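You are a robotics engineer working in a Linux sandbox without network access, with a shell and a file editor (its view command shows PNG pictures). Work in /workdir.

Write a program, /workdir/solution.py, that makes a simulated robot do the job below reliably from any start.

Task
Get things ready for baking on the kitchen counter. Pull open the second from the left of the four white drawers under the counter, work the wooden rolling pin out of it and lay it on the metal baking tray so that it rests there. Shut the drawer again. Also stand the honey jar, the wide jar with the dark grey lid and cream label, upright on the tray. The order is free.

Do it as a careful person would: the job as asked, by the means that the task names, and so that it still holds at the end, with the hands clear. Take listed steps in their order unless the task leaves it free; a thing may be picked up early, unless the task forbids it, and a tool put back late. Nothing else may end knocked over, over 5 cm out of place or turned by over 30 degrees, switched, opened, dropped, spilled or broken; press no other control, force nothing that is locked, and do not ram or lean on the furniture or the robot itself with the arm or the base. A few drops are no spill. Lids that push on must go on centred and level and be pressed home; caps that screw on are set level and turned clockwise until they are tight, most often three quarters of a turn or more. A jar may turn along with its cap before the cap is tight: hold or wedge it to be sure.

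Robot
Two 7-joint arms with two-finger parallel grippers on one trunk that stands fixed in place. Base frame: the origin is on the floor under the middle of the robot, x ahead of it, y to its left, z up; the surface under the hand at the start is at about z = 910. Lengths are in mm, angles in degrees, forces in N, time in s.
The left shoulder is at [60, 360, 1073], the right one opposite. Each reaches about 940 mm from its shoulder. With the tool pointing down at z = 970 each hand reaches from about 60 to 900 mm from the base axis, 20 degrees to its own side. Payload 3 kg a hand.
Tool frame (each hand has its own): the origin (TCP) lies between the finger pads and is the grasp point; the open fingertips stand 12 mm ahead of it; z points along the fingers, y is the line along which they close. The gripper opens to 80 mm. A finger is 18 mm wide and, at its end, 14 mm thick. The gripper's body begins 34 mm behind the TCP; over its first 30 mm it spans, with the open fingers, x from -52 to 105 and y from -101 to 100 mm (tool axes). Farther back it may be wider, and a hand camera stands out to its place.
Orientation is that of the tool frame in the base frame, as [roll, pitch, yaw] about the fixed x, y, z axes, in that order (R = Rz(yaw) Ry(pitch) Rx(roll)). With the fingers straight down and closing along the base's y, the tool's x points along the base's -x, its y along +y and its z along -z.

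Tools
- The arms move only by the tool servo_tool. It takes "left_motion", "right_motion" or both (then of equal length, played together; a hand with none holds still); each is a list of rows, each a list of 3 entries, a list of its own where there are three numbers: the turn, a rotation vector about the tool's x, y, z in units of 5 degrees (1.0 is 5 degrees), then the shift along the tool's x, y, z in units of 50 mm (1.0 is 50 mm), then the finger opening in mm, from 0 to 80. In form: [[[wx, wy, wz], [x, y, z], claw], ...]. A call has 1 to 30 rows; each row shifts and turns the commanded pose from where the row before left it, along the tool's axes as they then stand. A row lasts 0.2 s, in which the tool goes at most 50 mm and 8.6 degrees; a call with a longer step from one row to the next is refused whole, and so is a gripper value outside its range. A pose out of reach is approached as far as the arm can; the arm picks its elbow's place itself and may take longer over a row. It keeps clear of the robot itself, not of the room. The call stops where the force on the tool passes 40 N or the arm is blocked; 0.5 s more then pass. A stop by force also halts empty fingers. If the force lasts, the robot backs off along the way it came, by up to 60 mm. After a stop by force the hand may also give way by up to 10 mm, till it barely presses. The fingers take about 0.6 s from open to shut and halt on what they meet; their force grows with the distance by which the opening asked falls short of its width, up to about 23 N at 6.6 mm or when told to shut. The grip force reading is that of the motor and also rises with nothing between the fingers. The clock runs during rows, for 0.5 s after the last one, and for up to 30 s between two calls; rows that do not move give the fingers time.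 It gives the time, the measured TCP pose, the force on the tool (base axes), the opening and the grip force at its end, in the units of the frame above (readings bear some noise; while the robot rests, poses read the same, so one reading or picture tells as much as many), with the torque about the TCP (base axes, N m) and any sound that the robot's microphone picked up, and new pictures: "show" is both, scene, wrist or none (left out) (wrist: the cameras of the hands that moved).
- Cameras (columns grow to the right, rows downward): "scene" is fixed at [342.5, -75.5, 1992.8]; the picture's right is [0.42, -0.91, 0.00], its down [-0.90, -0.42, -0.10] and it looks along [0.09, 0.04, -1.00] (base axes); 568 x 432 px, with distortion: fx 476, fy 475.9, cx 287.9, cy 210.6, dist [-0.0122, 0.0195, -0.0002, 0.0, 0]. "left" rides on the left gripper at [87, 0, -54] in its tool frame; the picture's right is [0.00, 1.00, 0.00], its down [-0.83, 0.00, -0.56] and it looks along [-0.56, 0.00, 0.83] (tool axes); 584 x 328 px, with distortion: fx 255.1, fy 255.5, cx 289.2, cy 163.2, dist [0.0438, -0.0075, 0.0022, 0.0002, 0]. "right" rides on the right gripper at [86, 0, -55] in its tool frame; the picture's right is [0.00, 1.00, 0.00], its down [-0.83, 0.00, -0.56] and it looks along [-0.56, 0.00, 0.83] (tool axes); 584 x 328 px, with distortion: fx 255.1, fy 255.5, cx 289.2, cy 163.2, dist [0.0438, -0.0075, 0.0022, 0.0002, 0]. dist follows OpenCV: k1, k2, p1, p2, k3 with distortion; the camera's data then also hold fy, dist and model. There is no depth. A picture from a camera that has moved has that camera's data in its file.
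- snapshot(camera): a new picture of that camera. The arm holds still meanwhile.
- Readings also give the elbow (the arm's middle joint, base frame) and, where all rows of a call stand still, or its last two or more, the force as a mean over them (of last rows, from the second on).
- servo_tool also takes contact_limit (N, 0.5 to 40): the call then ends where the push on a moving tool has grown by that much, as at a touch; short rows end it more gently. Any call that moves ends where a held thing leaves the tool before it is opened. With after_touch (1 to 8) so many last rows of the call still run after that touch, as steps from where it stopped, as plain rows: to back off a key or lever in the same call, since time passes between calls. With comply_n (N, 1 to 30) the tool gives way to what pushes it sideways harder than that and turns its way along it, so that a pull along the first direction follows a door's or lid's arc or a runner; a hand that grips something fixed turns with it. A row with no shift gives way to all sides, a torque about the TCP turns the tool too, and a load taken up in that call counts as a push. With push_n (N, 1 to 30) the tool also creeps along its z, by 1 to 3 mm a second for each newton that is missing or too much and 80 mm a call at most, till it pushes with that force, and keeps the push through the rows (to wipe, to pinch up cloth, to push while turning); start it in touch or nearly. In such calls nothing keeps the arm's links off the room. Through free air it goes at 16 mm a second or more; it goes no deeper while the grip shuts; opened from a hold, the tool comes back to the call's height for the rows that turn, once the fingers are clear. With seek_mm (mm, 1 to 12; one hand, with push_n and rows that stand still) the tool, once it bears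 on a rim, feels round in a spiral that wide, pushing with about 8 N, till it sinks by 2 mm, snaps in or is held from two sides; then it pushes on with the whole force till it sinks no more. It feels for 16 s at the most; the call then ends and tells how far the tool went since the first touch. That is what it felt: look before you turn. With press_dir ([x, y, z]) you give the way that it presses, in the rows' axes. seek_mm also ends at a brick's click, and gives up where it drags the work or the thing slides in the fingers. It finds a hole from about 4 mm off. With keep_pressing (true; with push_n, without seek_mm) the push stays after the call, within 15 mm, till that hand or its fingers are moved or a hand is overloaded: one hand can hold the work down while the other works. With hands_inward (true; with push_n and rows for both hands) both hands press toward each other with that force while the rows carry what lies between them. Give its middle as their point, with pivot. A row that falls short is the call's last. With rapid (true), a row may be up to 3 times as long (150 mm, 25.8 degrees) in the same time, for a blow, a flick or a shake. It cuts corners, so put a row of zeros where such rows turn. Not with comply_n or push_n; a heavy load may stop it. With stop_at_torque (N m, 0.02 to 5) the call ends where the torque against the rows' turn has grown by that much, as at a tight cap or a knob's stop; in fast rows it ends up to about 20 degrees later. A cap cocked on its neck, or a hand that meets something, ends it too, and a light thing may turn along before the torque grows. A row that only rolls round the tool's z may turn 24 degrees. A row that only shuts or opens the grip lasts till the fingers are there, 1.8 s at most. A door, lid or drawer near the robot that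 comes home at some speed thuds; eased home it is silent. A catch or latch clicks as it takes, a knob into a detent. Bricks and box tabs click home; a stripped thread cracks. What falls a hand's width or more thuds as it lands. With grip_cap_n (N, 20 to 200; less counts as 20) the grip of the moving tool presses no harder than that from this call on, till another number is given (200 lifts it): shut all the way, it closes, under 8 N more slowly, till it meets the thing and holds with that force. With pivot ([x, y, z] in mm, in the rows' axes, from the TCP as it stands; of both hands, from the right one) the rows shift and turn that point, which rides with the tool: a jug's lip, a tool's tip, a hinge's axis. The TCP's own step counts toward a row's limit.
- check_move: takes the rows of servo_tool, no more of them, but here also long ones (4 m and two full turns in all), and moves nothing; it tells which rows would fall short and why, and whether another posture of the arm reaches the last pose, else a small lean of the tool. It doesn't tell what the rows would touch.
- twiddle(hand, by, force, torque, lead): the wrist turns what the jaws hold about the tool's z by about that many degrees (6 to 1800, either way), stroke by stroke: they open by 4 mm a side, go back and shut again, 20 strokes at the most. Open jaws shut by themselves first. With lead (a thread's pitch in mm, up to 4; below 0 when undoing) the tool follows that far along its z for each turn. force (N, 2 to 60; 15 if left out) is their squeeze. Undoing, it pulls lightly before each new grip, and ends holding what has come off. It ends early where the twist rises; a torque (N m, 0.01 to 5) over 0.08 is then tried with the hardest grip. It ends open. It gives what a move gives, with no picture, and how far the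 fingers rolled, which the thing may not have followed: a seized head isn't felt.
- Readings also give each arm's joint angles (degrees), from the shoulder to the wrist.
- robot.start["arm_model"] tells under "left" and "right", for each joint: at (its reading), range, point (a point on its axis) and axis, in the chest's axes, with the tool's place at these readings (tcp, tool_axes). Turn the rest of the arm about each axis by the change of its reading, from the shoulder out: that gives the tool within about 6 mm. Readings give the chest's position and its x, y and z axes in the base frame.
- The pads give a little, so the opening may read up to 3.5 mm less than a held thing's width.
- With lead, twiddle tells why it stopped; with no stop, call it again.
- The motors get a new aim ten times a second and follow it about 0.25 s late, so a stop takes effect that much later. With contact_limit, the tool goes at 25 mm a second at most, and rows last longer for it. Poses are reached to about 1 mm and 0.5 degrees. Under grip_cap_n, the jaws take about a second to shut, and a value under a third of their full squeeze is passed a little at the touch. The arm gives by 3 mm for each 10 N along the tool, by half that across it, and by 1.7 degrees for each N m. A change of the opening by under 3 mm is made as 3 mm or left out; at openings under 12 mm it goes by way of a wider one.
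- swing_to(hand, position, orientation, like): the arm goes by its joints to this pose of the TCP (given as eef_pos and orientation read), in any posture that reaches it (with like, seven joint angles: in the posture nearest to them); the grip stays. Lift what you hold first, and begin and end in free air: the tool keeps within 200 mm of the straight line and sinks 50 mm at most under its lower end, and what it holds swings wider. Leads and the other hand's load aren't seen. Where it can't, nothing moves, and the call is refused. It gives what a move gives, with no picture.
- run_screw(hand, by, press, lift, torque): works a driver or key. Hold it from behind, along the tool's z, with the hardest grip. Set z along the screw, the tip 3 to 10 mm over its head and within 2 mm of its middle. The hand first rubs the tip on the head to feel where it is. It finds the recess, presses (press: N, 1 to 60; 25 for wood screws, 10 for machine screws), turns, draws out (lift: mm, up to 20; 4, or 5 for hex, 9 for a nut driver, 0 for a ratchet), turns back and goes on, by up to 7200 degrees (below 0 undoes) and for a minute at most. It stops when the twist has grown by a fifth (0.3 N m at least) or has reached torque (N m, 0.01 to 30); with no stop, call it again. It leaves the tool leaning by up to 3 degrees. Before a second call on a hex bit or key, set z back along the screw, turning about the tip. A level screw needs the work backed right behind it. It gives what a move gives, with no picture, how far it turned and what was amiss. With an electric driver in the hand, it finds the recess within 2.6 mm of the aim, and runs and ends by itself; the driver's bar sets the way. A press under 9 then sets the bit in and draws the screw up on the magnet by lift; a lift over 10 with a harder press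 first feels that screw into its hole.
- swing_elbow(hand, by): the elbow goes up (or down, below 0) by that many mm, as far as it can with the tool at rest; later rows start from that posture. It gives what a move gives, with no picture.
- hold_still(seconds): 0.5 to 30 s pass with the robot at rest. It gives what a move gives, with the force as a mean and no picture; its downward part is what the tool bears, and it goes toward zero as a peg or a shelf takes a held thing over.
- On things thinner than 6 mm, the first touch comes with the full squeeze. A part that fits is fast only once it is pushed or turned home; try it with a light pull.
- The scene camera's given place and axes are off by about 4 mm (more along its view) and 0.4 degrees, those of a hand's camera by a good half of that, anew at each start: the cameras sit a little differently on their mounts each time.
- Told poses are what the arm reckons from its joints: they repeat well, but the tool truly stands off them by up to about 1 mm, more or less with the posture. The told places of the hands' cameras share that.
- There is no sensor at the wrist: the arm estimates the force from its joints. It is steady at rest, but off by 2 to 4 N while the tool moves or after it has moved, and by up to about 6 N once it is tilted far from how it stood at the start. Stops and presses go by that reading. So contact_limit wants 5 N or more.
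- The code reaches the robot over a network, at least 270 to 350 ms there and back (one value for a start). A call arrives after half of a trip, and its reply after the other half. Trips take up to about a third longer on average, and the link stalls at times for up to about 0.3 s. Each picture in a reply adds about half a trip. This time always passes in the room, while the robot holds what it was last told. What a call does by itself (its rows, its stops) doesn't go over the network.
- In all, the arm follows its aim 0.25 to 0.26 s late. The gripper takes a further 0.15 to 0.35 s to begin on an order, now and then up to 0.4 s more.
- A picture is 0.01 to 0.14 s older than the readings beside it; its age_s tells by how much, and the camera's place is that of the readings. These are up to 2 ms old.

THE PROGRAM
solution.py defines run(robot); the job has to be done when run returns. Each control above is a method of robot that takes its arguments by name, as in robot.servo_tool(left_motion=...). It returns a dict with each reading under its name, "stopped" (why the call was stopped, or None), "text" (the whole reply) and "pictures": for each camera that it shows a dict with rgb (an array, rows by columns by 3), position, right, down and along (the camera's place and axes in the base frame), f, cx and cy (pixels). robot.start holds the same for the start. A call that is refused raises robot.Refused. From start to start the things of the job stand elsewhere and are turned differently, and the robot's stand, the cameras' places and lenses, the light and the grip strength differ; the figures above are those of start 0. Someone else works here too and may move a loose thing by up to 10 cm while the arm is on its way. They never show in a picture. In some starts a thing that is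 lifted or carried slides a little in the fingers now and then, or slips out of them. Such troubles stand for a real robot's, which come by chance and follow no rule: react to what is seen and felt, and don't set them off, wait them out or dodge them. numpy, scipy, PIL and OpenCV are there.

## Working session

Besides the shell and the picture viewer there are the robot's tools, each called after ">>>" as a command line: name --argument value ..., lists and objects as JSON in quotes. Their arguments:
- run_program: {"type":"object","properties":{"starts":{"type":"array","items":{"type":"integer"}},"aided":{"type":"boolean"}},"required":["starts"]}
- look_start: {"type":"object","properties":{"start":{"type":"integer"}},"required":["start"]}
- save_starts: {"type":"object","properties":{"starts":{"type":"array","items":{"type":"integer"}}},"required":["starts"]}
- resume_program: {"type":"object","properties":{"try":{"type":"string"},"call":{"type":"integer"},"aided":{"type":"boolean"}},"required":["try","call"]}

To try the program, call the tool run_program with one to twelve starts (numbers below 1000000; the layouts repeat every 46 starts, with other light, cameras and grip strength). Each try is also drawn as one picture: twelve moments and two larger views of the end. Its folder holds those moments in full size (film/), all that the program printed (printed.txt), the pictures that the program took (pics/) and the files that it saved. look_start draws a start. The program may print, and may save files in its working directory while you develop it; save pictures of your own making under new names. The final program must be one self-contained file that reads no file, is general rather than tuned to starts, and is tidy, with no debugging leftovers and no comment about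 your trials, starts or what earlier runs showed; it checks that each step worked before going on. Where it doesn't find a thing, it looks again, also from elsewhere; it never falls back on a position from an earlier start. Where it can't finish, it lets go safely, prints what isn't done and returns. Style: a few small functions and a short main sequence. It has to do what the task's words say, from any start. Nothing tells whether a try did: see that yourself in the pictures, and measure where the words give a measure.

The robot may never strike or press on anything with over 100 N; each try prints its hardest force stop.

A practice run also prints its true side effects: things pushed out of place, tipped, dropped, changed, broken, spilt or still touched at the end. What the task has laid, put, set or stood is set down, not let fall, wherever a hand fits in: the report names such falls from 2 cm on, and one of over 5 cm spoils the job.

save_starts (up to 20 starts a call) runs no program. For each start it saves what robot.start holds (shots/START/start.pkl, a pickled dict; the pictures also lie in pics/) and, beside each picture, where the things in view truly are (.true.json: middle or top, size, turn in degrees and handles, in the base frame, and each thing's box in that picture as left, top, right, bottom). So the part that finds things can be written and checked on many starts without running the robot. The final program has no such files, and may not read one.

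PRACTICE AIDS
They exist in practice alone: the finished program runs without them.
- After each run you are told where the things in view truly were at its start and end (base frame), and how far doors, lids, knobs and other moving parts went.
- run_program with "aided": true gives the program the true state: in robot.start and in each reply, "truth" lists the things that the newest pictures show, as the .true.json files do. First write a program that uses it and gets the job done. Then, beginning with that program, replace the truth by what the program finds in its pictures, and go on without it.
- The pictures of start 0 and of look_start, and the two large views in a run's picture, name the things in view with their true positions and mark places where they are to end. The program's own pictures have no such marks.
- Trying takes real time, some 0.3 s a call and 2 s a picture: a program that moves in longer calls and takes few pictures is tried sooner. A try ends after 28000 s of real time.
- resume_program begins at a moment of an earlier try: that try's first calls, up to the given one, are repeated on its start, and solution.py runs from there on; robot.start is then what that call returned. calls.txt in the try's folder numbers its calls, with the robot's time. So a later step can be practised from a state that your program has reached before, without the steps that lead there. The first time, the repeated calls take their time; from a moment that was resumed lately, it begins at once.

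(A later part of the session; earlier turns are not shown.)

View /workdir/v/t.png

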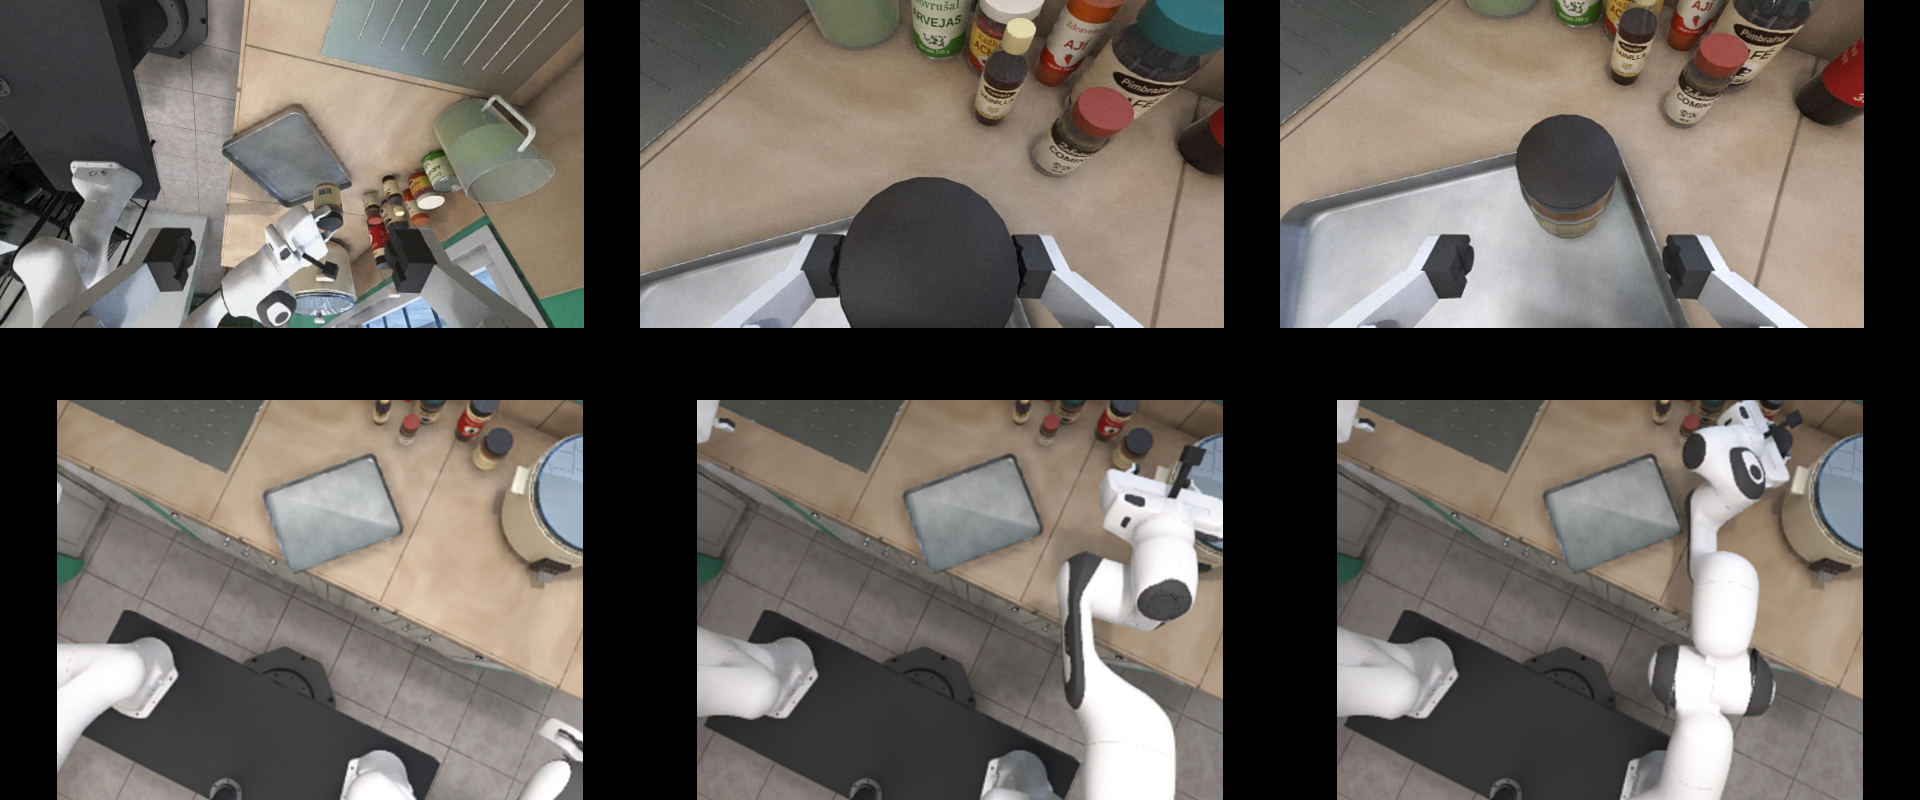

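```bash
cd /workdir && ls && wc -l p1.py p2.py p3.py shim.py && cat p1.py
```

```text
col.py
dev.py
devlib.py
e1.py
e2.py
e3.py
e4.py
e5.py
geo.py
kin.py
lg.py
lst.py
mk.sh
mk2.sh
mont.py
p1.py
p2.py
p3.py
pics
runs
sh.py
shim.py
shots
shp.py
solution.py
start0
t1.py
t10.py
t11.py
t2.py
t3.py
t4.py
t5.py
t6.py
t7.py
t8.py
t9.py
tr.py
v
  287 p1.py
  106 p2.py
  443 p3.py
   37 shim.py
  873 total
"""Stand the honey jar on the baking tray, fetch the rolling pin from the drawer onto it, shut the drawer.

Lengths are in mm and angles in degrees. The cabinet's frame has its origin on the floor under the
knob of the shut drawer, x into the counter and y to the left; the drawer's frame slides out with it.
"""
import itertools

import cv2
import numpy as np
from scipy.spatial.transform import Rotation

# Sizes of the furniture and of the things.
COUNTER_TOP, COUNTER_UNDERSIDE = 910, 830
FRONT_X, FRONT_WIDTH, FRONT_FOOT, KNOB_Z = 23, 315, 676, 760
DRAWER_PANEL_X, DRAWER_PANEL_TOP, DRAWER_TRAVEL = 41, 824, 355
DRAWER_FLOOR, DRAWER_HALF_WIDTH, DRAWER_INSIDE_X = 701, 123, 49
TRAY_HALF, TRAY_FLOOR, TRAY_RIM = np.array([150, 110]), 917, 935
JAR_RADIUS, JAR_HEIGHT, LID_RADIUS = 34, 105, 31
BARREL_RADIUS, BARREL_HALF, HANDLE_RADIUS, PIN_HALF = 23, 110, 10, 180
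COOKER_LID_Z, COOKER_LID_RADIUS, COOKER_RADIUS = 1115, 125, 157
ROBOT_TABLE_X = 180

BRIGHT, WARM, GREEN = range(3)
UP = np.array([0., 0., 1.])
FIXED = (0, 0, 1)


# ---------------------------------------------------------------- geometry

def turn(axis, angle):
    return Rotation.from_euler(axis, angle, degrees=True).as_matrix()


def placed(poses, points):
    """The points (m, 3) carried by each of the level poses (n, 3: x, y, yaw), as (n, m, 3)."""
    x, y, yaw = np.asarray(poses, float).T[:, :, None]
    cos, sin = np.cos(np.radians(yaw)), np.sin(np.radians(yaw))
    px, py, pz = np.asarray(points, float).T
    return np.stack([x + cos * px - sin * py, y + sin * px + cos * py, pz + 0 * x], -1)


class Frame:
    """A level frame, given by its origin and yaw in the base frame."""

    def __init__(self, x, y, yaw):
        self.origin, self.yaw, self.axes = np.array([x, y, 0.]), yaw, turn('z', yaw)

    def __call__(self, x, y, z=0.):
        return self.origin + self.axes @ [x, y, z]

    def local(self, points):
        return (np.asarray(points) - self.origin) @ self.axes

    def shifted(self, x, y, yaw=0.):
        return Frame(*self(x, y)[:2], self.yaw + yaw)

    def compose(self, poses):
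        """Level poses given in this frame, in the base frame."""
        return np.c_[poses[:, :2] @ self.axes[:2, :2].T + self.origin[:2], poses[:, 2] + self.yaw]


def bearing(vector):
    return np.degrees(np.arctan2(vector[1], vector[0]))


def lattice(*axes):
    return np.array(list(itertools.product(*axes)), float)


# ---------------------------------------------------------------- seeing

class View:
    """A picture as layers of log brightness, warmth and greenness that can be read at places in the room."""

    def __init__(self, camera, covered=()):
        self.camera, self.eye = camera, np.array(camera['position'], float)
        red, green, blue = cv2.split(np.log(cv2.GaussianBlur(camera['rgb'].astype(np.float32), (0, 0), .7) + 4))
        layers = cv2.merge([(red + green + blue) / 3, red - blue, green - (red + blue) / 2])
        self.layers = cv2.resize(layers, None, fx=2, fy=2)
        hidden = np.ones(self.layers.shape[:2], np.uint8)
        hidden[2:-2, 2:-2] = 0
        for corners in covered:
            cv2.fillConvexPoly(hidden, cv2.convexHull(np.stack(self.pixels(corners), -1)), 1)
        self.layers[hidden > 0] = np.nan

    def pixels(self, points):
        cam = self.camera
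        x, y, depth = np.moveaxis((points - self.eye) @ np.transpose([cam['right'], cam['down'], cam['along']]), -1, 0)
        x, y = x / np.maximum(depth, 1), y / np.maximum(depth, 1)
        k1, k2, p1, p2, k3 = cam['dist']
        r2 = np.minimum(x * x + y * y, 3)
        gain = 1 + r2 * (k1 + r2 * (k2 + r2 * k3))
        u = cam['cx'] + cam['f'] * (x * gain + 2 * p1 * x * y + p2 * (r2 + 2 * x * x))
        v = cam['cy'] + cam['fy'] * (y * gain + 2 * p2 * x * y + p1 * (r2 + 2 * y * y))
        return (2 * u + 1).astype(np.int32), (2 * v + 1).astype(np.int32)

    def at(self, points, layer=slice(None)):
        """The layers' values where the points show; NaN where they don't."""
        u, v = self.pixels(points)
        rows, columns = self.layers.shape[:2]
        return self.layers[v.clip(0, rows - 1), u.clip(0, columns - 1), layer]


def seen_mean(values, least=1):
    """Mean of the seen values along the last axis, as if `least` of them had been seen at the fewest."""
    return np.nansum(values, -1) / np.maximum(np.isfinite(values).sum(-1), least)


def contrast(views, poses, high, low, layer, full):
    """For each pose, how well the layer is greater at the points `high` than at `low`: -1 to 1."""
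    high, low = placed(poses, high), placed(poses, low)
    steps = [np.clip((view.at(high, layer) - view.at(low, layer)) / full, -1, 1) for view in views]
    return seen_mean(np.stack(steps, -1))


def best_fit(score, *spans, seeds=4):
    """Where the score peaks, and the peak: a grid over the spans (low, high, step), then ever finer ones."""
    grid = lattice(*[np.arange(low, high + step / 2, step) for low, high, step in spans])
    values = np.concatenate([score(part) for part in np.array_split(grid, len(grid) // 1500 + 1)])
    around = lattice(*[(0, -1, 1, -2, 2) if high > low else (0,) for low, high, _ in spans]) * [s[2] for s in spans]
    peaks = []
    for best in grid[np.argsort(-values)[:seeds]]:
        for scale in (.5, .5, .25, .12):
            values = score(best + scale * around)
            best = best + scale * around[values.argmax()]
        peaks.append((best, values.max()))
    return max(peaks, key=lambda peak: peak[1])


def dark_line(views, poses, points, across):
    return np.minimum(*[contrast(views, poses, points + side * np.array(across), points, BRIGHT, .5) for side in (-1, 1)])


def counter_edge_score(views, poses):
    """The wooden edge against the white fronts, and the gap under the drawers."""
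    along = np.arange(-780, 480, 15)
    edge = lattice([0], along, [COUNTER_UNDERSIDE])
    wood = contrast(views, poses, edge + [5, 0, 0], edge - [5, 0, 0], WARM, .25)
    return wood.mean(1) + dark_line(views, poses, lattice([FRONT_X], along, [FRONT_FOOT]), [0, 0, 12]).mean(1)


def fronts_score(views, poses):
    """The gaps between the drawer fronts, and the green post to the left of the first."""
    heights = np.arange(690, 790, 8)
    gaps = lattice([FRONT_X], FRONT_WIDTH * np.array([-1.5, -.5, .5, 1.5]), heights)
    post = lattice([FRONT_X], 1.5 * FRONT_WIDTH + np.array([15, 40]), heights)
    green = contrast(views, poses, post, post - [0, 60, 0], GREEN, .25)
    return dark_line(views, poses, gaps, [0, 7, 0]).mean(1) + green.mean(1)


def find_cabinet(views):
    """The cabinet's frame, and whether the views leave no doubt of it."""
    def facing(lines):
        yaw, distance = lines.T
        return np.c_[distance * np.cos(np.radians(yaw)), distance * np.sin(np.radians(yaw)), yaw]
    line, edge = best_fit(lambda lines: counter_edge_score(views, facing(lines)), (-80, 80, 1), (330, 800, 4))
    counter = Frame(*facing(line[None])[0])
    shift, fronts = best_fit(lambda shifts: fronts_score(views, counter.compose(shifts)), FIXED, (-700, 700, 2), FIXED)
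    note('cabinet', edge, fronts)
    return counter.shifted(*shift), edge > .7 and fronts > .9


def refine_cabinet(view, cabinet):
    """The cabinet's frame from a close view of the gaps beside the shut drawer; None if they aren't there."""
    gaps = lattice([FRONT_X], [-FRONT_WIDTH / 2, FRONT_WIDTH / 2], np.arange(690, 810, 3))

    def score(shifts):
        poses = cabinet.compose(shifts)
        return sum(contrast([view], poses, gaps + [0, side, 0], gaps, BRIGHT, 1.5) for side in (-7, -5, 5, 7)).mean(1)
    shift, value = best_fit(score, (-14, 14, 2), (-14, 14, 2), FIXED)
    note('front', *shift, value)
    return cabinet.shifted(*shift) if value > .5 else None


def find_opening(view, cabinet):
    """How far the drawer is out, by the line between its white front and its wooden inside; None if unseen."""
    edge = lattice([DRAWER_PANEL_X], np.arange(-110, 111, 10), [DRAWER_PANEL_TOP])

    def score(shifts):
        return contrast([view], cabinet.compose(shifts), edge + [3, 0, 0], edge - [3, 0, 0], WARM, .6).mean(1)
    shift, value = best_fit(score, (-380, -55, 1), FIXED, FIXED)
    note('opening', -shift[0], value)
    return -shift[0] if value > .4 else None


def tray_outline(inset):
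    long, short = TRAY_HALF - inset
    return np.r_[lattice(np.linspace(-125, 125, 11), [-short, short], [TRAY_RIM - 2]),
                 lattice([-long, long], np.linspace(-85, 85, 8), [TRAY_RIM - 2])]


def find_tray(views, cabinet):
    """A grey rectangle of the tray's size on the wooden counter."""
    def score(poses, width):
        return contrast(views, poses, tray_outline(-width), tray_outline(width), WARM, .25).mean(1)
    rough, _ = best_fit(lambda shifts: score(cabinet.compose(shifts), 14), (50, 400, 14), (-600, 350, 14), (0, 174, 6))
    rough = cabinet.shifted(*rough)
    shift, value = best_fit(lambda shifts: score(rough.compose(shifts), 4), (-15, 15, 3), (-15, 15, 3), (-6, 6, 1.5))
    note('tray', value)
    return rough.shifted(*shift) if value > .4 else None


def ring(radius, z, count=24):
    angles = np.linspace(0, 2 * np.pi, count, endpoint=False)
    return np.c_[radius * np.cos(angles), radius * np.sin(angles), np.full(count, z)]


def ramp(values, low, high):
    return np.clip((values - low) / (high - low), 0, 1)


def wood_colour(view, cabinet):
    counter = lattice(np.arange(20, 480, 20), np.arange(-450, 200, 20), [COUNTER_TOP])
    return np.nanmedian(view.at(counter @ cabinet.axes.T + cabinet.origin), 0)


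def jar_score(view, wood, spots, width):
    """A dark grey disc at the lid's height with a sharp rim, over a warm-coloured body."""
    poses = np.c_[spots, bearing((view.eye[:2] - spots).T)]
    top = COUNTER_TOP + JAR_HEIGHT
    lid = view.at(placed(poses, np.r_[ring(LID_RADIUS - 7, top, 12), ring(10, top, 4)])) - wood
    grey = (ramp(-lid[..., BRIGHT], .1, .3) * ramp(-lid[..., WARM], .04, .12) * ramp(lid[..., WARM], -.7, -.5)
            * ramp(-abs(lid[..., GREEN] + .04), -.12, -.06))
    step = view.at(placed(poses, ring(LID_RADIUS + width, top))) - view.at(placed(poses, ring(LID_RADIUS - width, top)))
    rim = np.tanh(abs(step[..., BRIGHT]) / .5 + step[..., WARM] / .2)
    side = lattice([JAR_RADIUS - 3], [-14, 0, 14], COUNTER_TOP + np.array([30, 50, 70]))
    body = ramp(view.at(placed(poses, side), WARM) - wood[WARM], -.12, -.02)
    return grey.mean(1) * rim.mean(1) * seen_mean(body)


def find_jar(views, cabinet, near=None):
    """Where the honey jar stands (x, y): anywhere on the counter, or within a hand's width or so of `near`."""
    woods = [wood_colour(view, cabinet) for view in views]

    def score(spots, width):
        spots = spots @ cabinet.axes[:2, :2].T + cabinet.origin[:2]
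        return seen_mean(np.stack([jar_score(*pair, spots, width) for pair in zip(views, woods)], -1), min(2, len(views)))
    spans = [(20, 520, 6), (-600, 350, 6)] if near is None else [(c - 130, c + 130, 5) for c in cabinet.local([*near, 0])[:2]]
    rough, value = best_fit(lambda spots: score(spots, 5), *spans)
    spot, _ = best_fit(lambda spots: score(spots, 1.5), *[(c - 6, c + 6, 1) for c in rough])
    note('jar', value)
    return cabinet(*spot)[:2] if value > .3 else None


def find_cooker(views, cabinet):
    """The middle (x, y) of the rice cooker, by its bluish glass lid in a cream rim."""
    woods = [wood_colour(view, cabinet) for view in views]
    inner, outer = ring(COOKER_LID_RADIUS - 15, COOKER_LID_Z + 4), ring(COOKER_LID_RADIUS + 15, COOKER_LID_Z - 15)

    def score(spots):
        poses = cabinet.compose(np.c_[spots, np.zeros(len(spots))])
        lid = np.concatenate([view.at(placed(poses, inner * [.7, .7, 1])) - wood for view, wood in zip(views, woods)], 1)
        blue = ramp(-lid[..., WARM], .2, .35) * ramp(-abs(lid[..., GREEN]), -.12, -.06)
        return seen_mean(blue, 12) * contrast(views, poses, outer, inner, WARM, .4).mean(1)
    spot, value = best_fit(score, (100, 520, 10), (-800, 500, 10))
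    note('cooker', value)
    return cabinet(*spot)[:2] if value > .25 else None


def pin_axis(yaw, pitch=0.):
    yaw, pitch = np.radians(yaw), np.radians(pitch)
    return np.stack([np.cos(yaw) * np.cos(pitch), np.sin(yaw) * np.cos(pitch), -np.sin(pitch)], -1)


def pin_score(view, middles, axes):
    """The pin's outline: lighter or warmer inside than just beyond, along its sides and at the barrel's ends."""
    across = np.cross(view.eye - middles, axes)
    across /= np.linalg.norm(across, axis=1, keepdims=True)
    facing = np.cross(axes, across)

    def step(inside, outside):
        a, b = [view.at(middles[:, None] + places @ np.stack([axes, across, facing], 1)) for places in (inside, outside)]
        return np.tanh((a - b)[..., BRIGHT] / .3 + np.maximum((a - b)[..., WARM], 0) / .3)
    stations = np.r_[np.arange(-102, 103, 12), np.arange(120, 175, 10), -np.arange(120, 175, 10)]
    radii = np.where(abs(stations) < BARREL_HALF, BARREL_RADIUS, HANDLE_RADIUS)
    left, right = [step(np.c_[stations, side * radii * .6, radii * .8], np.c_[stations, side * (radii + 1.5), 0 * radii]) for side in (1, -1)]
    shoulders = lattice([-1, 1], [-17, -14, 14, 17], [1])
    ends = step(shoulders * [BARREL_HALF - 5, 1, 16], shoulders * [BARREL_HALF + 4, 1, 16])
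    return seen_mean(left + right + np.minimum(left, right), 20) / 3 + seen_mean(ends, 4) / 5


def find_pin(views, frame, x, y, yaw, z, pitch=FIXED):
    """The pin's middle, yaw and pitch in the frame, searched over the spans given, and how well it fits."""
    def score(poses):
        middles, axes = poses[:, :3] @ frame.axes.T + frame.origin, pin_axis(poses[:, 3] + frame.yaw, poses[:, 4])
        return np.mean([pin_score(view, middles, axes) for view in views], 0)
    return best_fit(score, x, y, z, yaw, pitch)
```

```bash
cd /workdir && cat p2.py && cat shim.py && cat mk2.sh && cat lg.py
```

```text
# ---------------------------------------------------------------- moving

class Trouble(Exception):
    """A step has not worked."""


def tool(heading, tilt=0., spin=0.):
    """Tool axes: fingers down, then tipped toward the heading. The camera is behind them, at spin 180 ahead."""
    return turn('z', heading) @ turn('y', -tilt) @ np.diag([-1., 1., -1.]) @ turn('z', spin)


class Arm:
    """One arm. A pose is (position, axes) of the tool in the base frame; a way is a series of poses."""
    CAMERA_PLACE, CAMERA_TILT = np.array([87., 0., -54.]), 34
    DOWN_POSTURE, REACHING_POSTURE = (0, -20, 0, 120, 0, 80, 0), (0, 10, 0, 100, 0, 20, -180)

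    def __init__(self, robot, name):
        self.robot, self.name, self.side = robot, name, 1 if name == 'left' else -1
        self.shoulder = np.array([60., 360. * self.side, 1073.])
        self.reply, self.claw = robot.start, 80

    @property
    def pose(self):
        angles = self.reply[self.name + '_orientation']
        return np.array(self.reply[self.name + '_eef_pos']), Rotation.from_euler('xyz', angles, degrees=True).as_matrix()

    @property
    def gap(self):
        return self.reply[self.name + '_finger_gap']

    def distance(self, place):
        return np.linalg.norm(place[:2] - self.shoulder[:2])

    def rows(self, way, step, angle):
        (position, axes), rows = self.pose, []
        for target, target_axes in way:
            spin = Rotation.from_matrix(axes.T @ target_axes).as_rotvec()
            count = int(max(np.linalg.norm(target - position) / step, np.degrees(np.linalg.norm(spin)) / angle)) + 1
            for _ in range(count):
                rows.append([list(np.degrees(spin) / count / 5), list((target - position) @ axes / count / 50), float(self.claw)])
                axes = axes @ Rotation.from_rotvec(spin / count).as_matrix()
            position = target
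        return rows

    def reaches(self, *way):
        return 'every row is in reach' in self.robot.check_move(**{self.name + '_motion': self.rows(way, 4000, 360)})['text']

    def move(self, *way, step=45, **options):
        """Follow the way at `step` mm a row, and tell whether the tool got to its end."""
        rows = self.rows(way, step, np.clip(step / 4, 1.5, 8))
        for first in range(0, len(rows), 30):
            self.reply = self.robot.servo_tool(**{self.name + '_motion': rows[first:first + 30]}, **options)
            if self.reply['stopped']:
                return False
        (position, axes), (target, target_axes) = self.pose, way[-1]
        return np.linalg.norm(position - target) < 8 and Rotation.from_matrix(axes.T @ target_axes).magnitude() < .06

    def go(self, *way, **options):
        if not self.move(*way, **options):
            raise Trouble(f'the {self.name} arm was stopped short')

    def grip(self, claw):
        self.claw = claw
        self.reply = self.robot.servo_tool(**{self.name + '_motion': [[[0, 0, 0], [0, 0, 0], float(claw)]] * 2})

    def swing(self, position, axes, posture):
        angles = Rotation.from_matrix(axes).as_euler('xyz', degrees=True)
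        try:
            self.reply = self.robot.swing_to(hand=self.name, position=list(position), orientation=list(angles), like=list(posture))
        except self.robot.Refused:
            self.move((position, axes))

    def within_reach(self, position, limit):
        """The position, pulled toward the shoulder till it is no farther from it than the limit."""
        return position + (self.shoulder - position) * [1, 1, 0] * max(0, 1 - limit / self.distance(position))

    def withdraw(self):
        """Back off along the fingers, then rise clear of everything on the counter."""
        position, axes = self.pose
        if position[2] < 1190:
            position = position - axes[:, 2] * min(130, (1200 - position[2]) / max(-axes[2, 2], .1))
            self.move((position, axes), step=20)
            self.move((np.r_[position[:2], max(position[2], 1200)], axes))

    def park(self):
        place = np.array([330., 520. * self.side, 1250.])
        if np.linalg.norm(self.pose[0] - place) > 20:
            self.swing(place, tool(20 * self.side), self.DOWN_POSTURE)

    def aim(self, eye, target, limit=680):
        """Bring the camera to the eye, or as near to it as is handy, looking at the target."""
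        position = eye
        for _ in range(3):
            sight = target - eye
            axes = tool(bearing(sight), np.degrees(np.arctan2(np.linalg.norm(sight[:2]), -sight[2])) - self.CAMERA_TILT)
            position = self.within_reach(eye - axes @ self.CAMERA_PLACE, limit)
            eye = position + axes @ self.CAMERA_PLACE
        self.move((position, axes))

    def look(self):
        (position, axes), half = self.pose, self.gap / 2
        finger = np.r_[lattice([-12, 12], [half - 1, half + 17], [14, -8]), lattice([-14, 14], [half, half + 28], [-34])]
        covered = [position + finger * [1, side, 1] @ axes.T for side in (-1, 1)]
        return View(self.robot.snapshot(camera=self.name)['pictures'][self.name], covered)


import sys as _sys, time as _time
def note(*a):
    print('  #', *[x if isinstance(x, str) else round(float(x), 2) for x in a])
class _Log:
    def __init__(s, robot):
        s._r, s.start, s.Refused, s.n = robot, robot.start, robot.Refused, 0
    def __getattr__(s, name):
        f = getattr(s._r, name)
        def call(**k):
            s.n += 1
            fr = _sys._getframe(1); who = []
            while fr and len(who) < 2:
                if fr.f_code.co_name not in ('move', 'go', 'call', '<genexpr>', '<listcomp>'): who.append(f'{fr.f_code.co_name}:{fr.f_lineno}')
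                fr = fr.f_back
            try: r = f(**k)
            except s.Refused as e:
                print(s.n, name, who, 'REFUSED', e); raise
            h = k.get('hand') or k.get('camera') or ('left' if 'left_motion' in k else 'right')
            if name == 'check_move':
                if 'every row' not in r['text']: print(s.n, 'check', h, who[-1], r['text'][-150:].replace('\n', ' '))
            elif name == 'snapshot':
                print(s.n, 'snap', h, who[-1], *[(t['name'], t['centre'], t.get('yaw'), t.get('tilt'), t.get('now')) for t in r.get('truth', []) if t['name'] in ('rolling pin', 'jar of honey', 'baking tray', 'second counter drawer')])
            else:
                print(s.n, name[:5], h, who[0] if who[0][:4] not in ('grip','swin') else who, r['clock'], r[h + '_eef_pos'], r[h + '_orientation'], 'F', r[h + '_contact_force'], 'gap', r[h + '_finger_gap'], r['stopped'] or '', ('SOUND ' + r['text'][r['text'].find('ound'):][:120]) if 'sound' in r['text'].lower() else '')
            return r
        return call
_run = run
def run(robot):
    import io, contextlib
    buf = io.StringIO()
    try:
        with contextlib.redirect_stdout(buf): _run(_Log(robot))
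    finally:
        open('log.txt', 'w').write(buf.getvalue())
        print('\n'.join(l for l in buf.getvalue().split('\n') if l and not l[0].isdigit() and not l.startswith('  #')))
#!/bin/bash
cd /workdir; cat p1.py p2.py p3.py shim.py > solution.py; python -m pyflakes solution.py 2>/dev/null; python -c "import ast;ast.parse(open('solution.py').read())"
import sys,re
a,b=(int(sys.argv[2]),int(sys.argv[3])) if len(sys.argv)>3 else (0,10**6)
n=0
for l in open(f'/workdir/runs/{sys.argv[1]}/log.txt'):
    if l[0].isdigit(): n=int(l.split()[0])
    if a<=n<=b:
        l=re.sub(r'(-?\d+)\.0\b',r'\1',l.rstrip()); l=l.replace(', ',' ').replace("'",'').replace(' None','').replace('second counter ','').replace('baking ','').replace(' of honey','').replace('rolling ','').replace('right','R').replace('left','L').replace('servo ','')
        print(l[:230])
```

```bash
cd /workdir && cat p3.py
```

```text
# ---------------------------------------------------------------- the job

class Kitchen:
    """The arms, and what is known of where things are."""

    def __init__(self, robot):
        self.robot, self.arms = robot, [Arm(robot, 'right'), Arm(robot, 'left')]
        self.cabinet = self.tray = self.jar = self.cooker = None
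        self.opening = 0.

    @property
    def drawer(self):
        return self.cabinet.shifted(-self.opening, 0)

    def by_distance(self, place):
        return sorted(self.arms, key=lambda arm: arm.distance(place))

    def other(self, arm):
        return self.arms[1 - self.arms.index(arm)]

    def overhang(self):
        """How far the tray juts out over the drawer."""
        rim = self.cabinet.local(lattice(np.linspace(-150, 150, 31), np.linspace(-110, 110, 23), [0]) @ self.tray.axes.T + self.tray.origin)
        return -rim[abs(rim[:, 1]) < 135, 0].min(initial=0)

    def jar_is_on_tray(self):
        return self.jar is not None and (abs(self.tray.local([*self.jar, 0])[:2]) < TRAY_HALF - JAR_RADIUS).all()


def locate_cabinet(kitchen):
    """Look at the drawer fronts with both hands; in doubt, face the counter squarely and look again."""
    for arm in kitchen.arms:
        place = np.array([290., 300. * arm.side, 1130.])
        arm.move((place + [60, 0, 90], tool(0)), (place, tool(0, 8)))
    for spread in (250, 100, 400, None):
        cabinet, sure = find_cabinet([arm.look() for arm in kitchen.arms])
        if sure:
            kitchen.cabinet = cabinet
            return
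        if spread is None:
            raise Trouble('the drawers were not found')
        for arm in kitchen.arms:
            x, y, _ = cabinet.local([330., 330. * arm.side, 0])
            x = np.clip(x - 60, -380, -230)
            y = max(y * arm.side, spread - 100) * arm.side
            arm.aim(cabinet(x, y, 1190), cabinet(0, y, COUNTER_UNDERSIDE + 40))


def survey(kitchen):
    """Find the tray, the jar and the cooker from above, with the second hand too if the first misses one."""
    cabinet, views = kitchen.cabinet, []
    for arm in kitchen.by_distance(cabinet(300, -150)):
        kitchen.other(arm).park()
        arm.withdraw()
        for x, y, ahead in ((-50, -150, 260), (20, -200, 400), (20, -430, 400)):
            arm.aim(cabinet(x, y, 1310), cabinet(x + ahead, y, COUNTER_TOP), 720)
            views.append(arm.look())
        tray, kitchen.jar = find_tray(views[::3], cabinet), find_jar(views, cabinet)
        kitchen.tray, kitchen.cooker = tray or kitchen.tray, find_cooker(views[-2:], cabinet)
        if tray and kitchen.jar is not None:
            return
    if not tray:
        raise Trouble('the tray was not found')


def watch_tray(kitchen, helper):
    """Post the free hand where it sees the tray past the working arm."""
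    helper.park()
    middle = kitchen.cabinet.local(kitchen.tray.origin)
    helper.aim(kitchen.cabinet(40, middle[1] + 480 * helper.side, 1350), kitchen.tray(0, 0, COUNTER_TOP), 580)


def tray_has_moved(kitchen, arm):
    """Look at the tray with both hands, and note its new place if it is no longer where it was."""
    tray = find_tray([kitchen.other(arm).look(), arm.look()], kitchen.cabinet)
    if tray is None:
        return False
    corners = lattice([-150, 150], [-110, 110], [0]) @ tray.axes.T + tray.origin
    moved = abs(abs(kitchen.tray.local(corners)[:, :2]) - TRAY_HALF).max() > 12
    if moved:
        kitchen.tray = tray
    return moved


# ---------------------------------------------------------------- the jar

JAR_TILT, JAR_GRIP_Z, JAR_LIFT = 58, COUNTER_TOP + JAR_HEIGHT - 10, 45


def at_jar(spot, heading, lift=0., back=0.):
    """The pose that holds the jar by its lid over the spot, or that stands back from there along the fingers."""
    axes = tool(heading, JAR_TILT, 180)
    return Frame(*spot, heading)(-3, 0, JAR_GRIP_Z + lift) - back * axes[:, 2], axes


def cooker_clearance(kitchen, spot, heading):
    if kitchen.cooker is None:
        return np.inf
    hand = placed([[*spot, heading]], lattice([-15, -50, -90], [-101, 101], [0]))[0]
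    return np.linalg.norm(hand[:, :2] - kitchen.cooker, axis=1).min() - COOKER_RADIUS


def jar_heading(kitchen, arm, spot, lift):
    """A heading within reach from which the hand gets to the spot clear of the cooker, and how clear."""
    straight = bearing(spot - arm.shoulder[:2])
    headings = sorted(straight + np.arange(-52, 53, 4), key=lambda h: abs(h - straight) - 9 * min(cooker_clearance(kitchen, spot, h), 5))
    for heading in headings:
        if arm.reaches(at_jar(spot, heading, lift + 20, 40), at_jar(spot, heading, lift), at_jar(spot, heading, JAR_LIFT)):
            note('heading', straight, heading, cooker_clearance(kitchen, spot, heading))
            return heading, cooker_clearance(kitchen, spot, heading)
    return None, -np.inf


def follow_jar(kitchen, arm):
    """Look at the jar from the hand that comes for it; tell how far it is from where it was thought to be."""
    spot = find_jar([arm.look()], kitchen.cabinet, kitchen.jar)
    if spot is None:
        raise Trouble('the jar is not where it was')
    shift, kitchen.jar = np.linalg.norm(spot - kitchen.jar), spot
    return shift


def pick_jar(kitchen, arm):
    arm.swing(*at_jar(kitchen.jar, bearing(kitchen.jar - arm.shoulder[:2]), 130, 200), arm.REACHING_POSTURE)
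    follow_jar(kitchen, arm)
    heading, _ = jar_heading(kitchen, arm, kitchen.jar, 0)
    if heading is None:
        raise Trouble('the jar is out of reach')
    arm.go(at_jar(kitchen.jar, heading, 50, 140), at_jar(kitchen.jar, heading, 5, 75), step=30)
    if follow_jar(kitchen, arm) > 25:
        raise Trouble('the jar was moved')
    arm.move(at_jar(kitchen.jar, heading, 0, 55), at_jar(kitchen.jar, heading), step=5, contact_limit=7)
    if np.linalg.norm(arm.pose[0] - at_jar(kitchen.jar, heading)[0]) > 9:
        raise Trouble('the hand met something on its way to the jar')
    arm.grip(0)
    check_grip(arm, 2 * LID_RADIUS, 'jar')
    retreat = Frame(*kitchen.jar, heading)(-70, 0)[:2]
    arm.go(at_jar(kitchen.jar, heading, JAR_LIFT), at_jar(retreat, heading, JAR_LIFT), step=18)


def check_grip(arm, width, name):
    if abs(arm.gap - width) > 8:
        raise Trouble(f'the {name} is not in the hand')


def jar_corner(kitchen, arm):
    """The tray's corner for the jar, far back so that the pin can come from the front, and the heading there."""
    corners = [kitchen.tray(x, y)[:2] for x in (-92, 92) for y in (-54, 54)]
    for corner in sorted(corners, key=lambda corner: -kitchen.cabinet.local([*corner, 0])[0]):
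        heading, clearance = jar_heading(kitchen, arm, corner, 5)
        if clearance > 0:
            return corner, heading
    raise Trouble('the tray is out of reach')


def set_down(arm, pose, highest):
    """Lower what the hand holds toward the pose till it touches, which must be under the given height."""
    arm.move(pose, step=2, contact_limit=6)
    if arm.pose[0][2] > highest:
        raise Trouble('something is in the way on the tray')


def put_jar(kitchen, arm):
    for _ in range(3):
        corner, heading = jar_corner(kitchen, arm)
        arm.go(at_jar(corner, heading, JAR_LIFT), step=22)
        check_grip(arm, 2 * LID_RADIUS, 'jar')
        if not tray_has_moved(kitchen, arm):
            break
    set_down(arm, at_jar(corner, heading, -2), JAR_GRIP_Z + 22)
    check_grip(arm, 2 * LID_RADIUS, 'jar')
    arm.grip(80)
    arm.go(at_jar(corner, heading, 10, 70), step=12)
    kitchen.jar = corner
    follow_jar(kitchen, arm)


def stand_jar(kitchen):
    survey(kitchen)
    if kitchen.jar is None:
        raise Trouble('the jar was not found')
    if not kitchen.jar_is_on_tray():
        arm, helper = kitchen.by_distance(kitchen.jar)
        watch_tray(kitchen, helper)
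        pick_jar(kitchen, arm)
        put_jar(kitchen, arm)
    if not kitchen.jar_is_on_tray():
        raise Trouble('the jar is not on the tray')


# ---------------------------------------------------------------- the drawer

KNOB_TILT, KNOB_WIDTH, HOOK_Z, FINGER_HALF = 58, 27, 814, 9


def knob_way(kitchen, opening, lean):
    """The way from above the counter's edge down to the knob of the drawer at that opening."""
    cabinet = kitchen.cabinet
    x = min(-opening - 10, -95 - kitchen.overhang() / 2)
    half, axes = [cabinet.axes @ turn('x', -lean * part) @ tool(0, KNOB_TILT * part) for part in (.5, 1)]
    above = cabinet(x, 0, KNOB_Z) + 42 * cabinet.axes @ turn('x', -lean) @ UP
    return [(cabinet(x, 0, 1140), tool(cabinet.yaw)), (cabinet(x, 0, 970), half), (above, axes), (cabinet(-opening, 0, KNOB_Z), axes)]


def slide_by_knob(kitchen, target):
    """Take the knob, slide the drawer to the target opening, and let go."""
    for arm, lean in [(arm, -size * arm.side) for size in (15, 30, 0) for arm in kitchen.arms]:
        if arm.reaches(*knob_way(kitchen, kitchen.opening, lean), *knob_way(kitchen, target, lean)[::-1]):
            break
    else:
        raise Trouble('the knob is out of reach')
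    note('knob', arm.name, lean)
    kitchen.other(arm).park()
    arm.claw = 56
    arm.go(*knob_way(kitchen, kitchen.opening, lean)[:3])
    if kitchen.opening == 0:
        kitchen.cabinet = refine_cabinet(arm.look(), kitchen.cabinet) or kitchen.cabinet
    knob, axes = knob_way(kitchen, kitchen.opening, lean)[-1]
    arm.move((knob, axes), step=5, contact_limit=8)
    arm.grip(0)
    check_grip(arm, KNOB_WIDTH, 'knob')
    if target > 0:
        arm.move((kitchen.cabinet(-target, 0, KNOB_Z), axes), step=12)
    else:
        arm.move((kitchen.cabinet(-20, 0, KNOB_Z), axes), step=10)
        arm.move((kitchen.cabinet(9, 0, KNOB_Z), axes), step=3, contact_limit=25)
    check_grip(arm, KNOB_WIDTH, 'knob')
    kitchen.opening = max(-kitchen.cabinet.local(arm.pose[0])[0], 0)
    arm.grip(56)
    way = knob_way(kitchen, kitchen.opening, lean)[2::-1]
    arm.go(way[0], step=15)
    arm.go(*way[1:])
    return arm


def slide_by_edge(kitchen, target):
    """Slide the open drawer on by the top edge of its front, with the shut fingers behind it or before it."""
    cabinet, outward = kitchen.cabinet, target > kitchen.opening
    touch, clear = (DRAWER_PANEL_X + FINGER_HALF, 18) if outward else (FRONT_X - FINGER_HALF, -18)
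    start, end = touch - kitchen.opening + clear, touch - target
    way = [(cabinet(x, 0, z), tool(cabinet.yaw)) for x, z in
           ((start, 1000), (start, 850), (start, HOOK_Z), (end, HOOK_Z), (end + clear, HOOK_Z), (end + clear, 930))]
    arm = next((arm for arm in sorted(kitchen.arms, key=lambda arm: np.linalg.norm(arm.pose[0] - way[0][0])) if arm.reaches(*way)), None)
    if arm is None:
        raise Trouble("the drawer's edge is out of reach")
    kitchen.other(arm).park()
    arm.claw = 0
    arm.go(*way[:2], step=35)
    arm.go(way[2], step=5, contact_limit=8)
    arm.move(way[3], step=12)
    arm.go(*way[4:], step=25)
    kitchen.opening = find_opening(arm.look(), cabinet) or 0.
    if abs(kitchen.opening - target) > 12:
        raise Trouble('the drawer did not follow the hand')
    kitchen.opening = target


def open_drawer(kitchen):
    """Pull the drawer part way by its knob, then as far as it goes without meeting the robot's table."""
    cabinet = kitchen.cabinet
    corners_x = min(cabinet(FRONT_X, side * FRONT_WIDTH / 2)[0] for side in (-1, 1))
    widest = min(DRAWER_TRAVEL, (corners_x - ROBOT_TABLE_X - 12) / cabinet.axes[0, 0])
    part = max(145, 125 + kitchen.overhang())
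    if kitchen.opening < part - 8:
        slide_by_knob(kitchen, part)
    if kitchen.opening < part - 8:
        raise Trouble('the drawer did not open')
    if kitchen.opening < widest - 12:
        slide_by_edge(kitchen, widest)


def shut_drawer(kitchen):
    part = max(120, 85 + kitchen.overhang() + PIN_HALF - TRAY_HALF[0])
    if kitchen.opening > part + 30:
        slide_by_edge(kitchen, part)
    slide_by_knob(kitchen, 0)
    if kitchen.opening > 5:
        raise Trouble('the drawer did not shut')


# ---------------------------------------------------------------- the pin

PIN_Z, PIN_FRONTMOST, HAND_FRONTMOST, PIN_CARRY_Z = DRAWER_FLOOR + BARREL_RADIUS, 238, 163, 990


def at_pin(frame, middle, yaw=0., pitch=0., roll=0., along=0., rise=2.):
    """The pose astride the pin's barrel, `along` it from its middle and `rise` back from its axis."""
    axes = frame.axes @ turn('z', yaw) @ turn('y', pitch) @ turn('x', roll)
    return frame(*middle) + axes @ [along, 0, rise], axes @ tool(0)


def see_pin_in_drawer(kitchen, arm):
    drawer, views = kitchen.drawer, []
    for z, tilt in ((1000, -10), (890, 0)):
        arm.go((drawer(170, 0, z), tool(drawer.yaw, tilt)))
        views.append(arm.look())
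    pin, value = find_pin(views, drawer, (205, 335, 10), (-102, 102, 6), (-36, 36, 3), (PIN_Z, PIN_Z, 1))
    note('pin', *pin, value)
    if value < .55:
        raise Trouble('the pin was not found in the drawer')
    return pin[:3], pin[3]


def rake_pin(kitchen, arm, middle, yaw, along):
    """Bring a pin that lies too near a wall for the hand toward the drawer's middle, between half-open fingers."""
    drawer, spot = kitchen.drawer, middle + along * pin_axis(yaw)
    roll = np.clip(.4 * spot[1], -30, 30)
    arm.claw = np.clip(2 * ((DRAWER_HALF_WIDTH - abs(spot[1]) - 4) / np.cos(np.radians(roll)) - 14), 26, 54)
    arm.go(at_pin(drawer, spot + 100 * UP, yaw, roll=roll, rise=45), at_pin(drawer, spot, yaw, roll=roll, rise=45), step=25)
    if arm.move(at_pin(drawer, spot, yaw, roll=roll, rise=13), step=3, contact_limit=6):
        arm.move(at_pin(drawer, spot * [1, 0, 1], yaw, rise=10), step=4, contact_limit=20)
    else:
        position, axes = arm.pose
        arm.move((position - drawer.axes[:, 1] * 40 * np.sign(spot[1]), axes), step=3, contact_limit=20)
    position, axes = arm.pose
    arm.go((position - 40 * axes[:, 2], axes), step=10)


def take_pin(kitchen, arm):
    """Get the pin straight, at the front and in the middle of the drawer, held near its middle; tell where."""
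    drawer = kitchen.drawer
    for _ in range(8):
        arm.claw = 66
        middle, yaw = see_pin_in_drawer(kitchen, arm)
        hindmost = kitchen.opening - max(kitchen.overhang() + 62, 101 * abs(np.sin(np.radians(yaw))) + 48)
        along = (np.clip(middle[0] - 4, HAND_FRONTMOST, hindmost) - middle[0]) / np.cos(np.radians(yaw))
        side = (middle + along * pin_axis(yaw))[1]
        if abs(side) > 26:
            rake_pin(kitchen, arm, middle, yaw, along)
            continue
        arm.go(at_pin(drawer, middle + 70 * UP, yaw, roll=.4 * side, along=along, rise=35),
               at_pin(drawer, middle, yaw, roll=.4 * side, along=along, rise=35), step=25)
        arm.go(at_pin(drawer, middle, yaw, roll=.4 * side, along=along), step=4, contact_limit=8)
        arm.grip(0)
        check_grip(arm, 2 * BARREL_RADIUS, 'pin')
        x = max(PIN_FRONTMOST, HAND_FRONTMOST - along)
        arm.go(at_pin(drawer, [x, 0, PIN_Z + 2], along=along), step=8)
        if along > -18 or (middle[0] - x < 8 and along > -40):
            return along
        arm.grip(60)
    raise Trouble('the pin could not be worked into reach')


def way_out(kitchen, along):
    """Lift the pin, tip its front up and draw it out between the drawer's front and the counter's edge."""
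    drawer, under_edge = kitchen.drawer, COUNTER_UNDERSIDE - BARREL_RADIUS - 7
    slope = (DRAWER_PANEL_TOP + BARREL_RADIUS + 11 - under_edge) / (kitchen.opening - DRAWER_PANEL_X)
    pitch, clear = np.degrees(np.arctan(slope)), kitchen.opening - PIN_HALF - kitchen.overhang() - 14
    slanted = [at_pin(drawer, [x, 0, under_edge + slope * (kitchen.opening - x)], pitch=pitch, along=along) for x in (PIN_FRONTMOST, clear)]
    return [at_pin(drawer, [PIN_FRONTMOST, 0, 775], along=along), *slanted, at_pin(drawer, [clear, 0, PIN_CARRY_Z], along=along)]


def way_to_tray(kitchen, arm, along, roll):
    """From over the drawer to the tray's long side across from the jar, ending with the handles on the rim."""
    tray, cabinet = kitchen.tray, kitchen.cabinet
    jar = tray.local([*kitchen.jar, 0] if kitchen.jar_is_on_tray() else cabinet(2000, 0))
    lane = cabinet.local(tray(-8 * np.sign(jar[0]), -44 * np.sign(jar[1])))
    yaw = (tray.yaw - cabinet.yaw + 90 + 15 * arm.side) % 180 - 90 - 15 * arm.side
    from_front = np.sign(jar[1]) * tray.axes[:, 1] @ cabinet.axes[:, 0] > -.1
    height = PIN_CARRY_Z if from_front else COUNTER_TOP + JAR_HEIGHT + 50
    roll *= np.sign(Frame(*cabinet(*lane)[:2], cabinet.yaw + yaw).local(arm.shoulder)[1]) * -1
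    places = [(-90, lane[1] * .8, height), (lane[0], lane[1], height), (lane[0], lane[1], TRAY_RIM + HANDLE_RADIUS - 12)]
    return [at_pin(cabinet, place, yaw, roll=roll, along=along) for place in places]


def pin_plan(kitchen):
    """The arm that can take the pin all the way, and how far its hand has to lean at the tray."""
    for roll in (0, 12):
        for arm in kitchen.by_distance(kitchen.cabinet(-300, 0))[::-1]:
            down = [at_pin(kitchen.drawer, [PIN_FRONTMOST, 0, z]) for z in (1000, PIN_Z)]
            if arm.reaches(*down, *way_out(kitchen, 0), *way_to_tray(kitchen, arm, 0, roll)):
                note('pin plan', arm.name, roll)
                return arm, roll
    raise Trouble('the tray is out of reach with the pin')


def pin_is_on_tray(kitchen, views):
    pin, value = find_pin(views, kitchen.tray, (-50, 50, 10), (-84, 84, 6), (-30, 30, 3), (942, 942, 1))
    note('pin on tray', *pin, value)
    return value > .6


def lay_pin(kitchen):
    arm, roll = pin_plan(kitchen)
    watch_tray(kitchen, kitchen.other(arm))
    along = take_pin(kitchen, arm)
    out = way_out(kitchen, along)
    arm.go(*out[:3], step=5, contact_limit=12)
    arm.go(out[3], way_to_tray(kitchen, arm, along, roll)[0], step=25)
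    for _ in range(3):
        _, over, down = way_to_tray(kitchen, arm, along, roll)
        arm.go(over, step=22)
        check_grip(arm, 2 * BARREL_RADIUS, 'pin')
        if not tray_has_moved(kitchen, arm):
            break
    set_down(arm, down, TRAY_RIM + 30)
    arm.grip(58)
    position, axes = arm.pose
    arm.go((position - 40 * axes[:, 2], axes), step=8)
    arm.withdraw()
    if not pin_is_on_tray(kitchen, [kitchen.other(arm).look(), arm.look()]):
        raise Trouble('the pin is not on the tray')


# ---------------------------------------------------------------- the sequence

def let_go(kitchen):
    """Set down whatever a hand still holds, and bring both hands up into free air."""
    for arm in kitchen.arms:
        if arm.claw == 0 and arm.gap > 36:
            position, axes = arm.pose
            arm.move((position - 150 * UP, axes), step=4, contact_limit=6)
        if arm.claw == 0:
            arm.grip(min(80, arm.gap + 18))
        arm.withdraw()
    for arm in kitchen.arms:
        arm.claw = 80
        arm.park()


def attempt(kitchen, step, tries):
    """Try a step till it works, and tell whether it did."""
    for _ in range(tries):
        try:
            step(kitchen)
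            return True
        except (Trouble, kitchen.robot.Refused) as trouble:
            print(f'{step.__name__}: {trouble}')
            let_go(kitchen)
    return False


def run(robot):
    kitchen = Kitchen(robot)
    if attempt(kitchen, locate_cabinet, 2):
        attempt(kitchen, stand_jar, 4)
        let_go(kitchen)
        if attempt(kitchen, open_drawer, 3):
            attempt(kitchen, lay_pin, 2)
        attempt(kitchen, shut_drawer, 3)
    let_go(kitchen)
```

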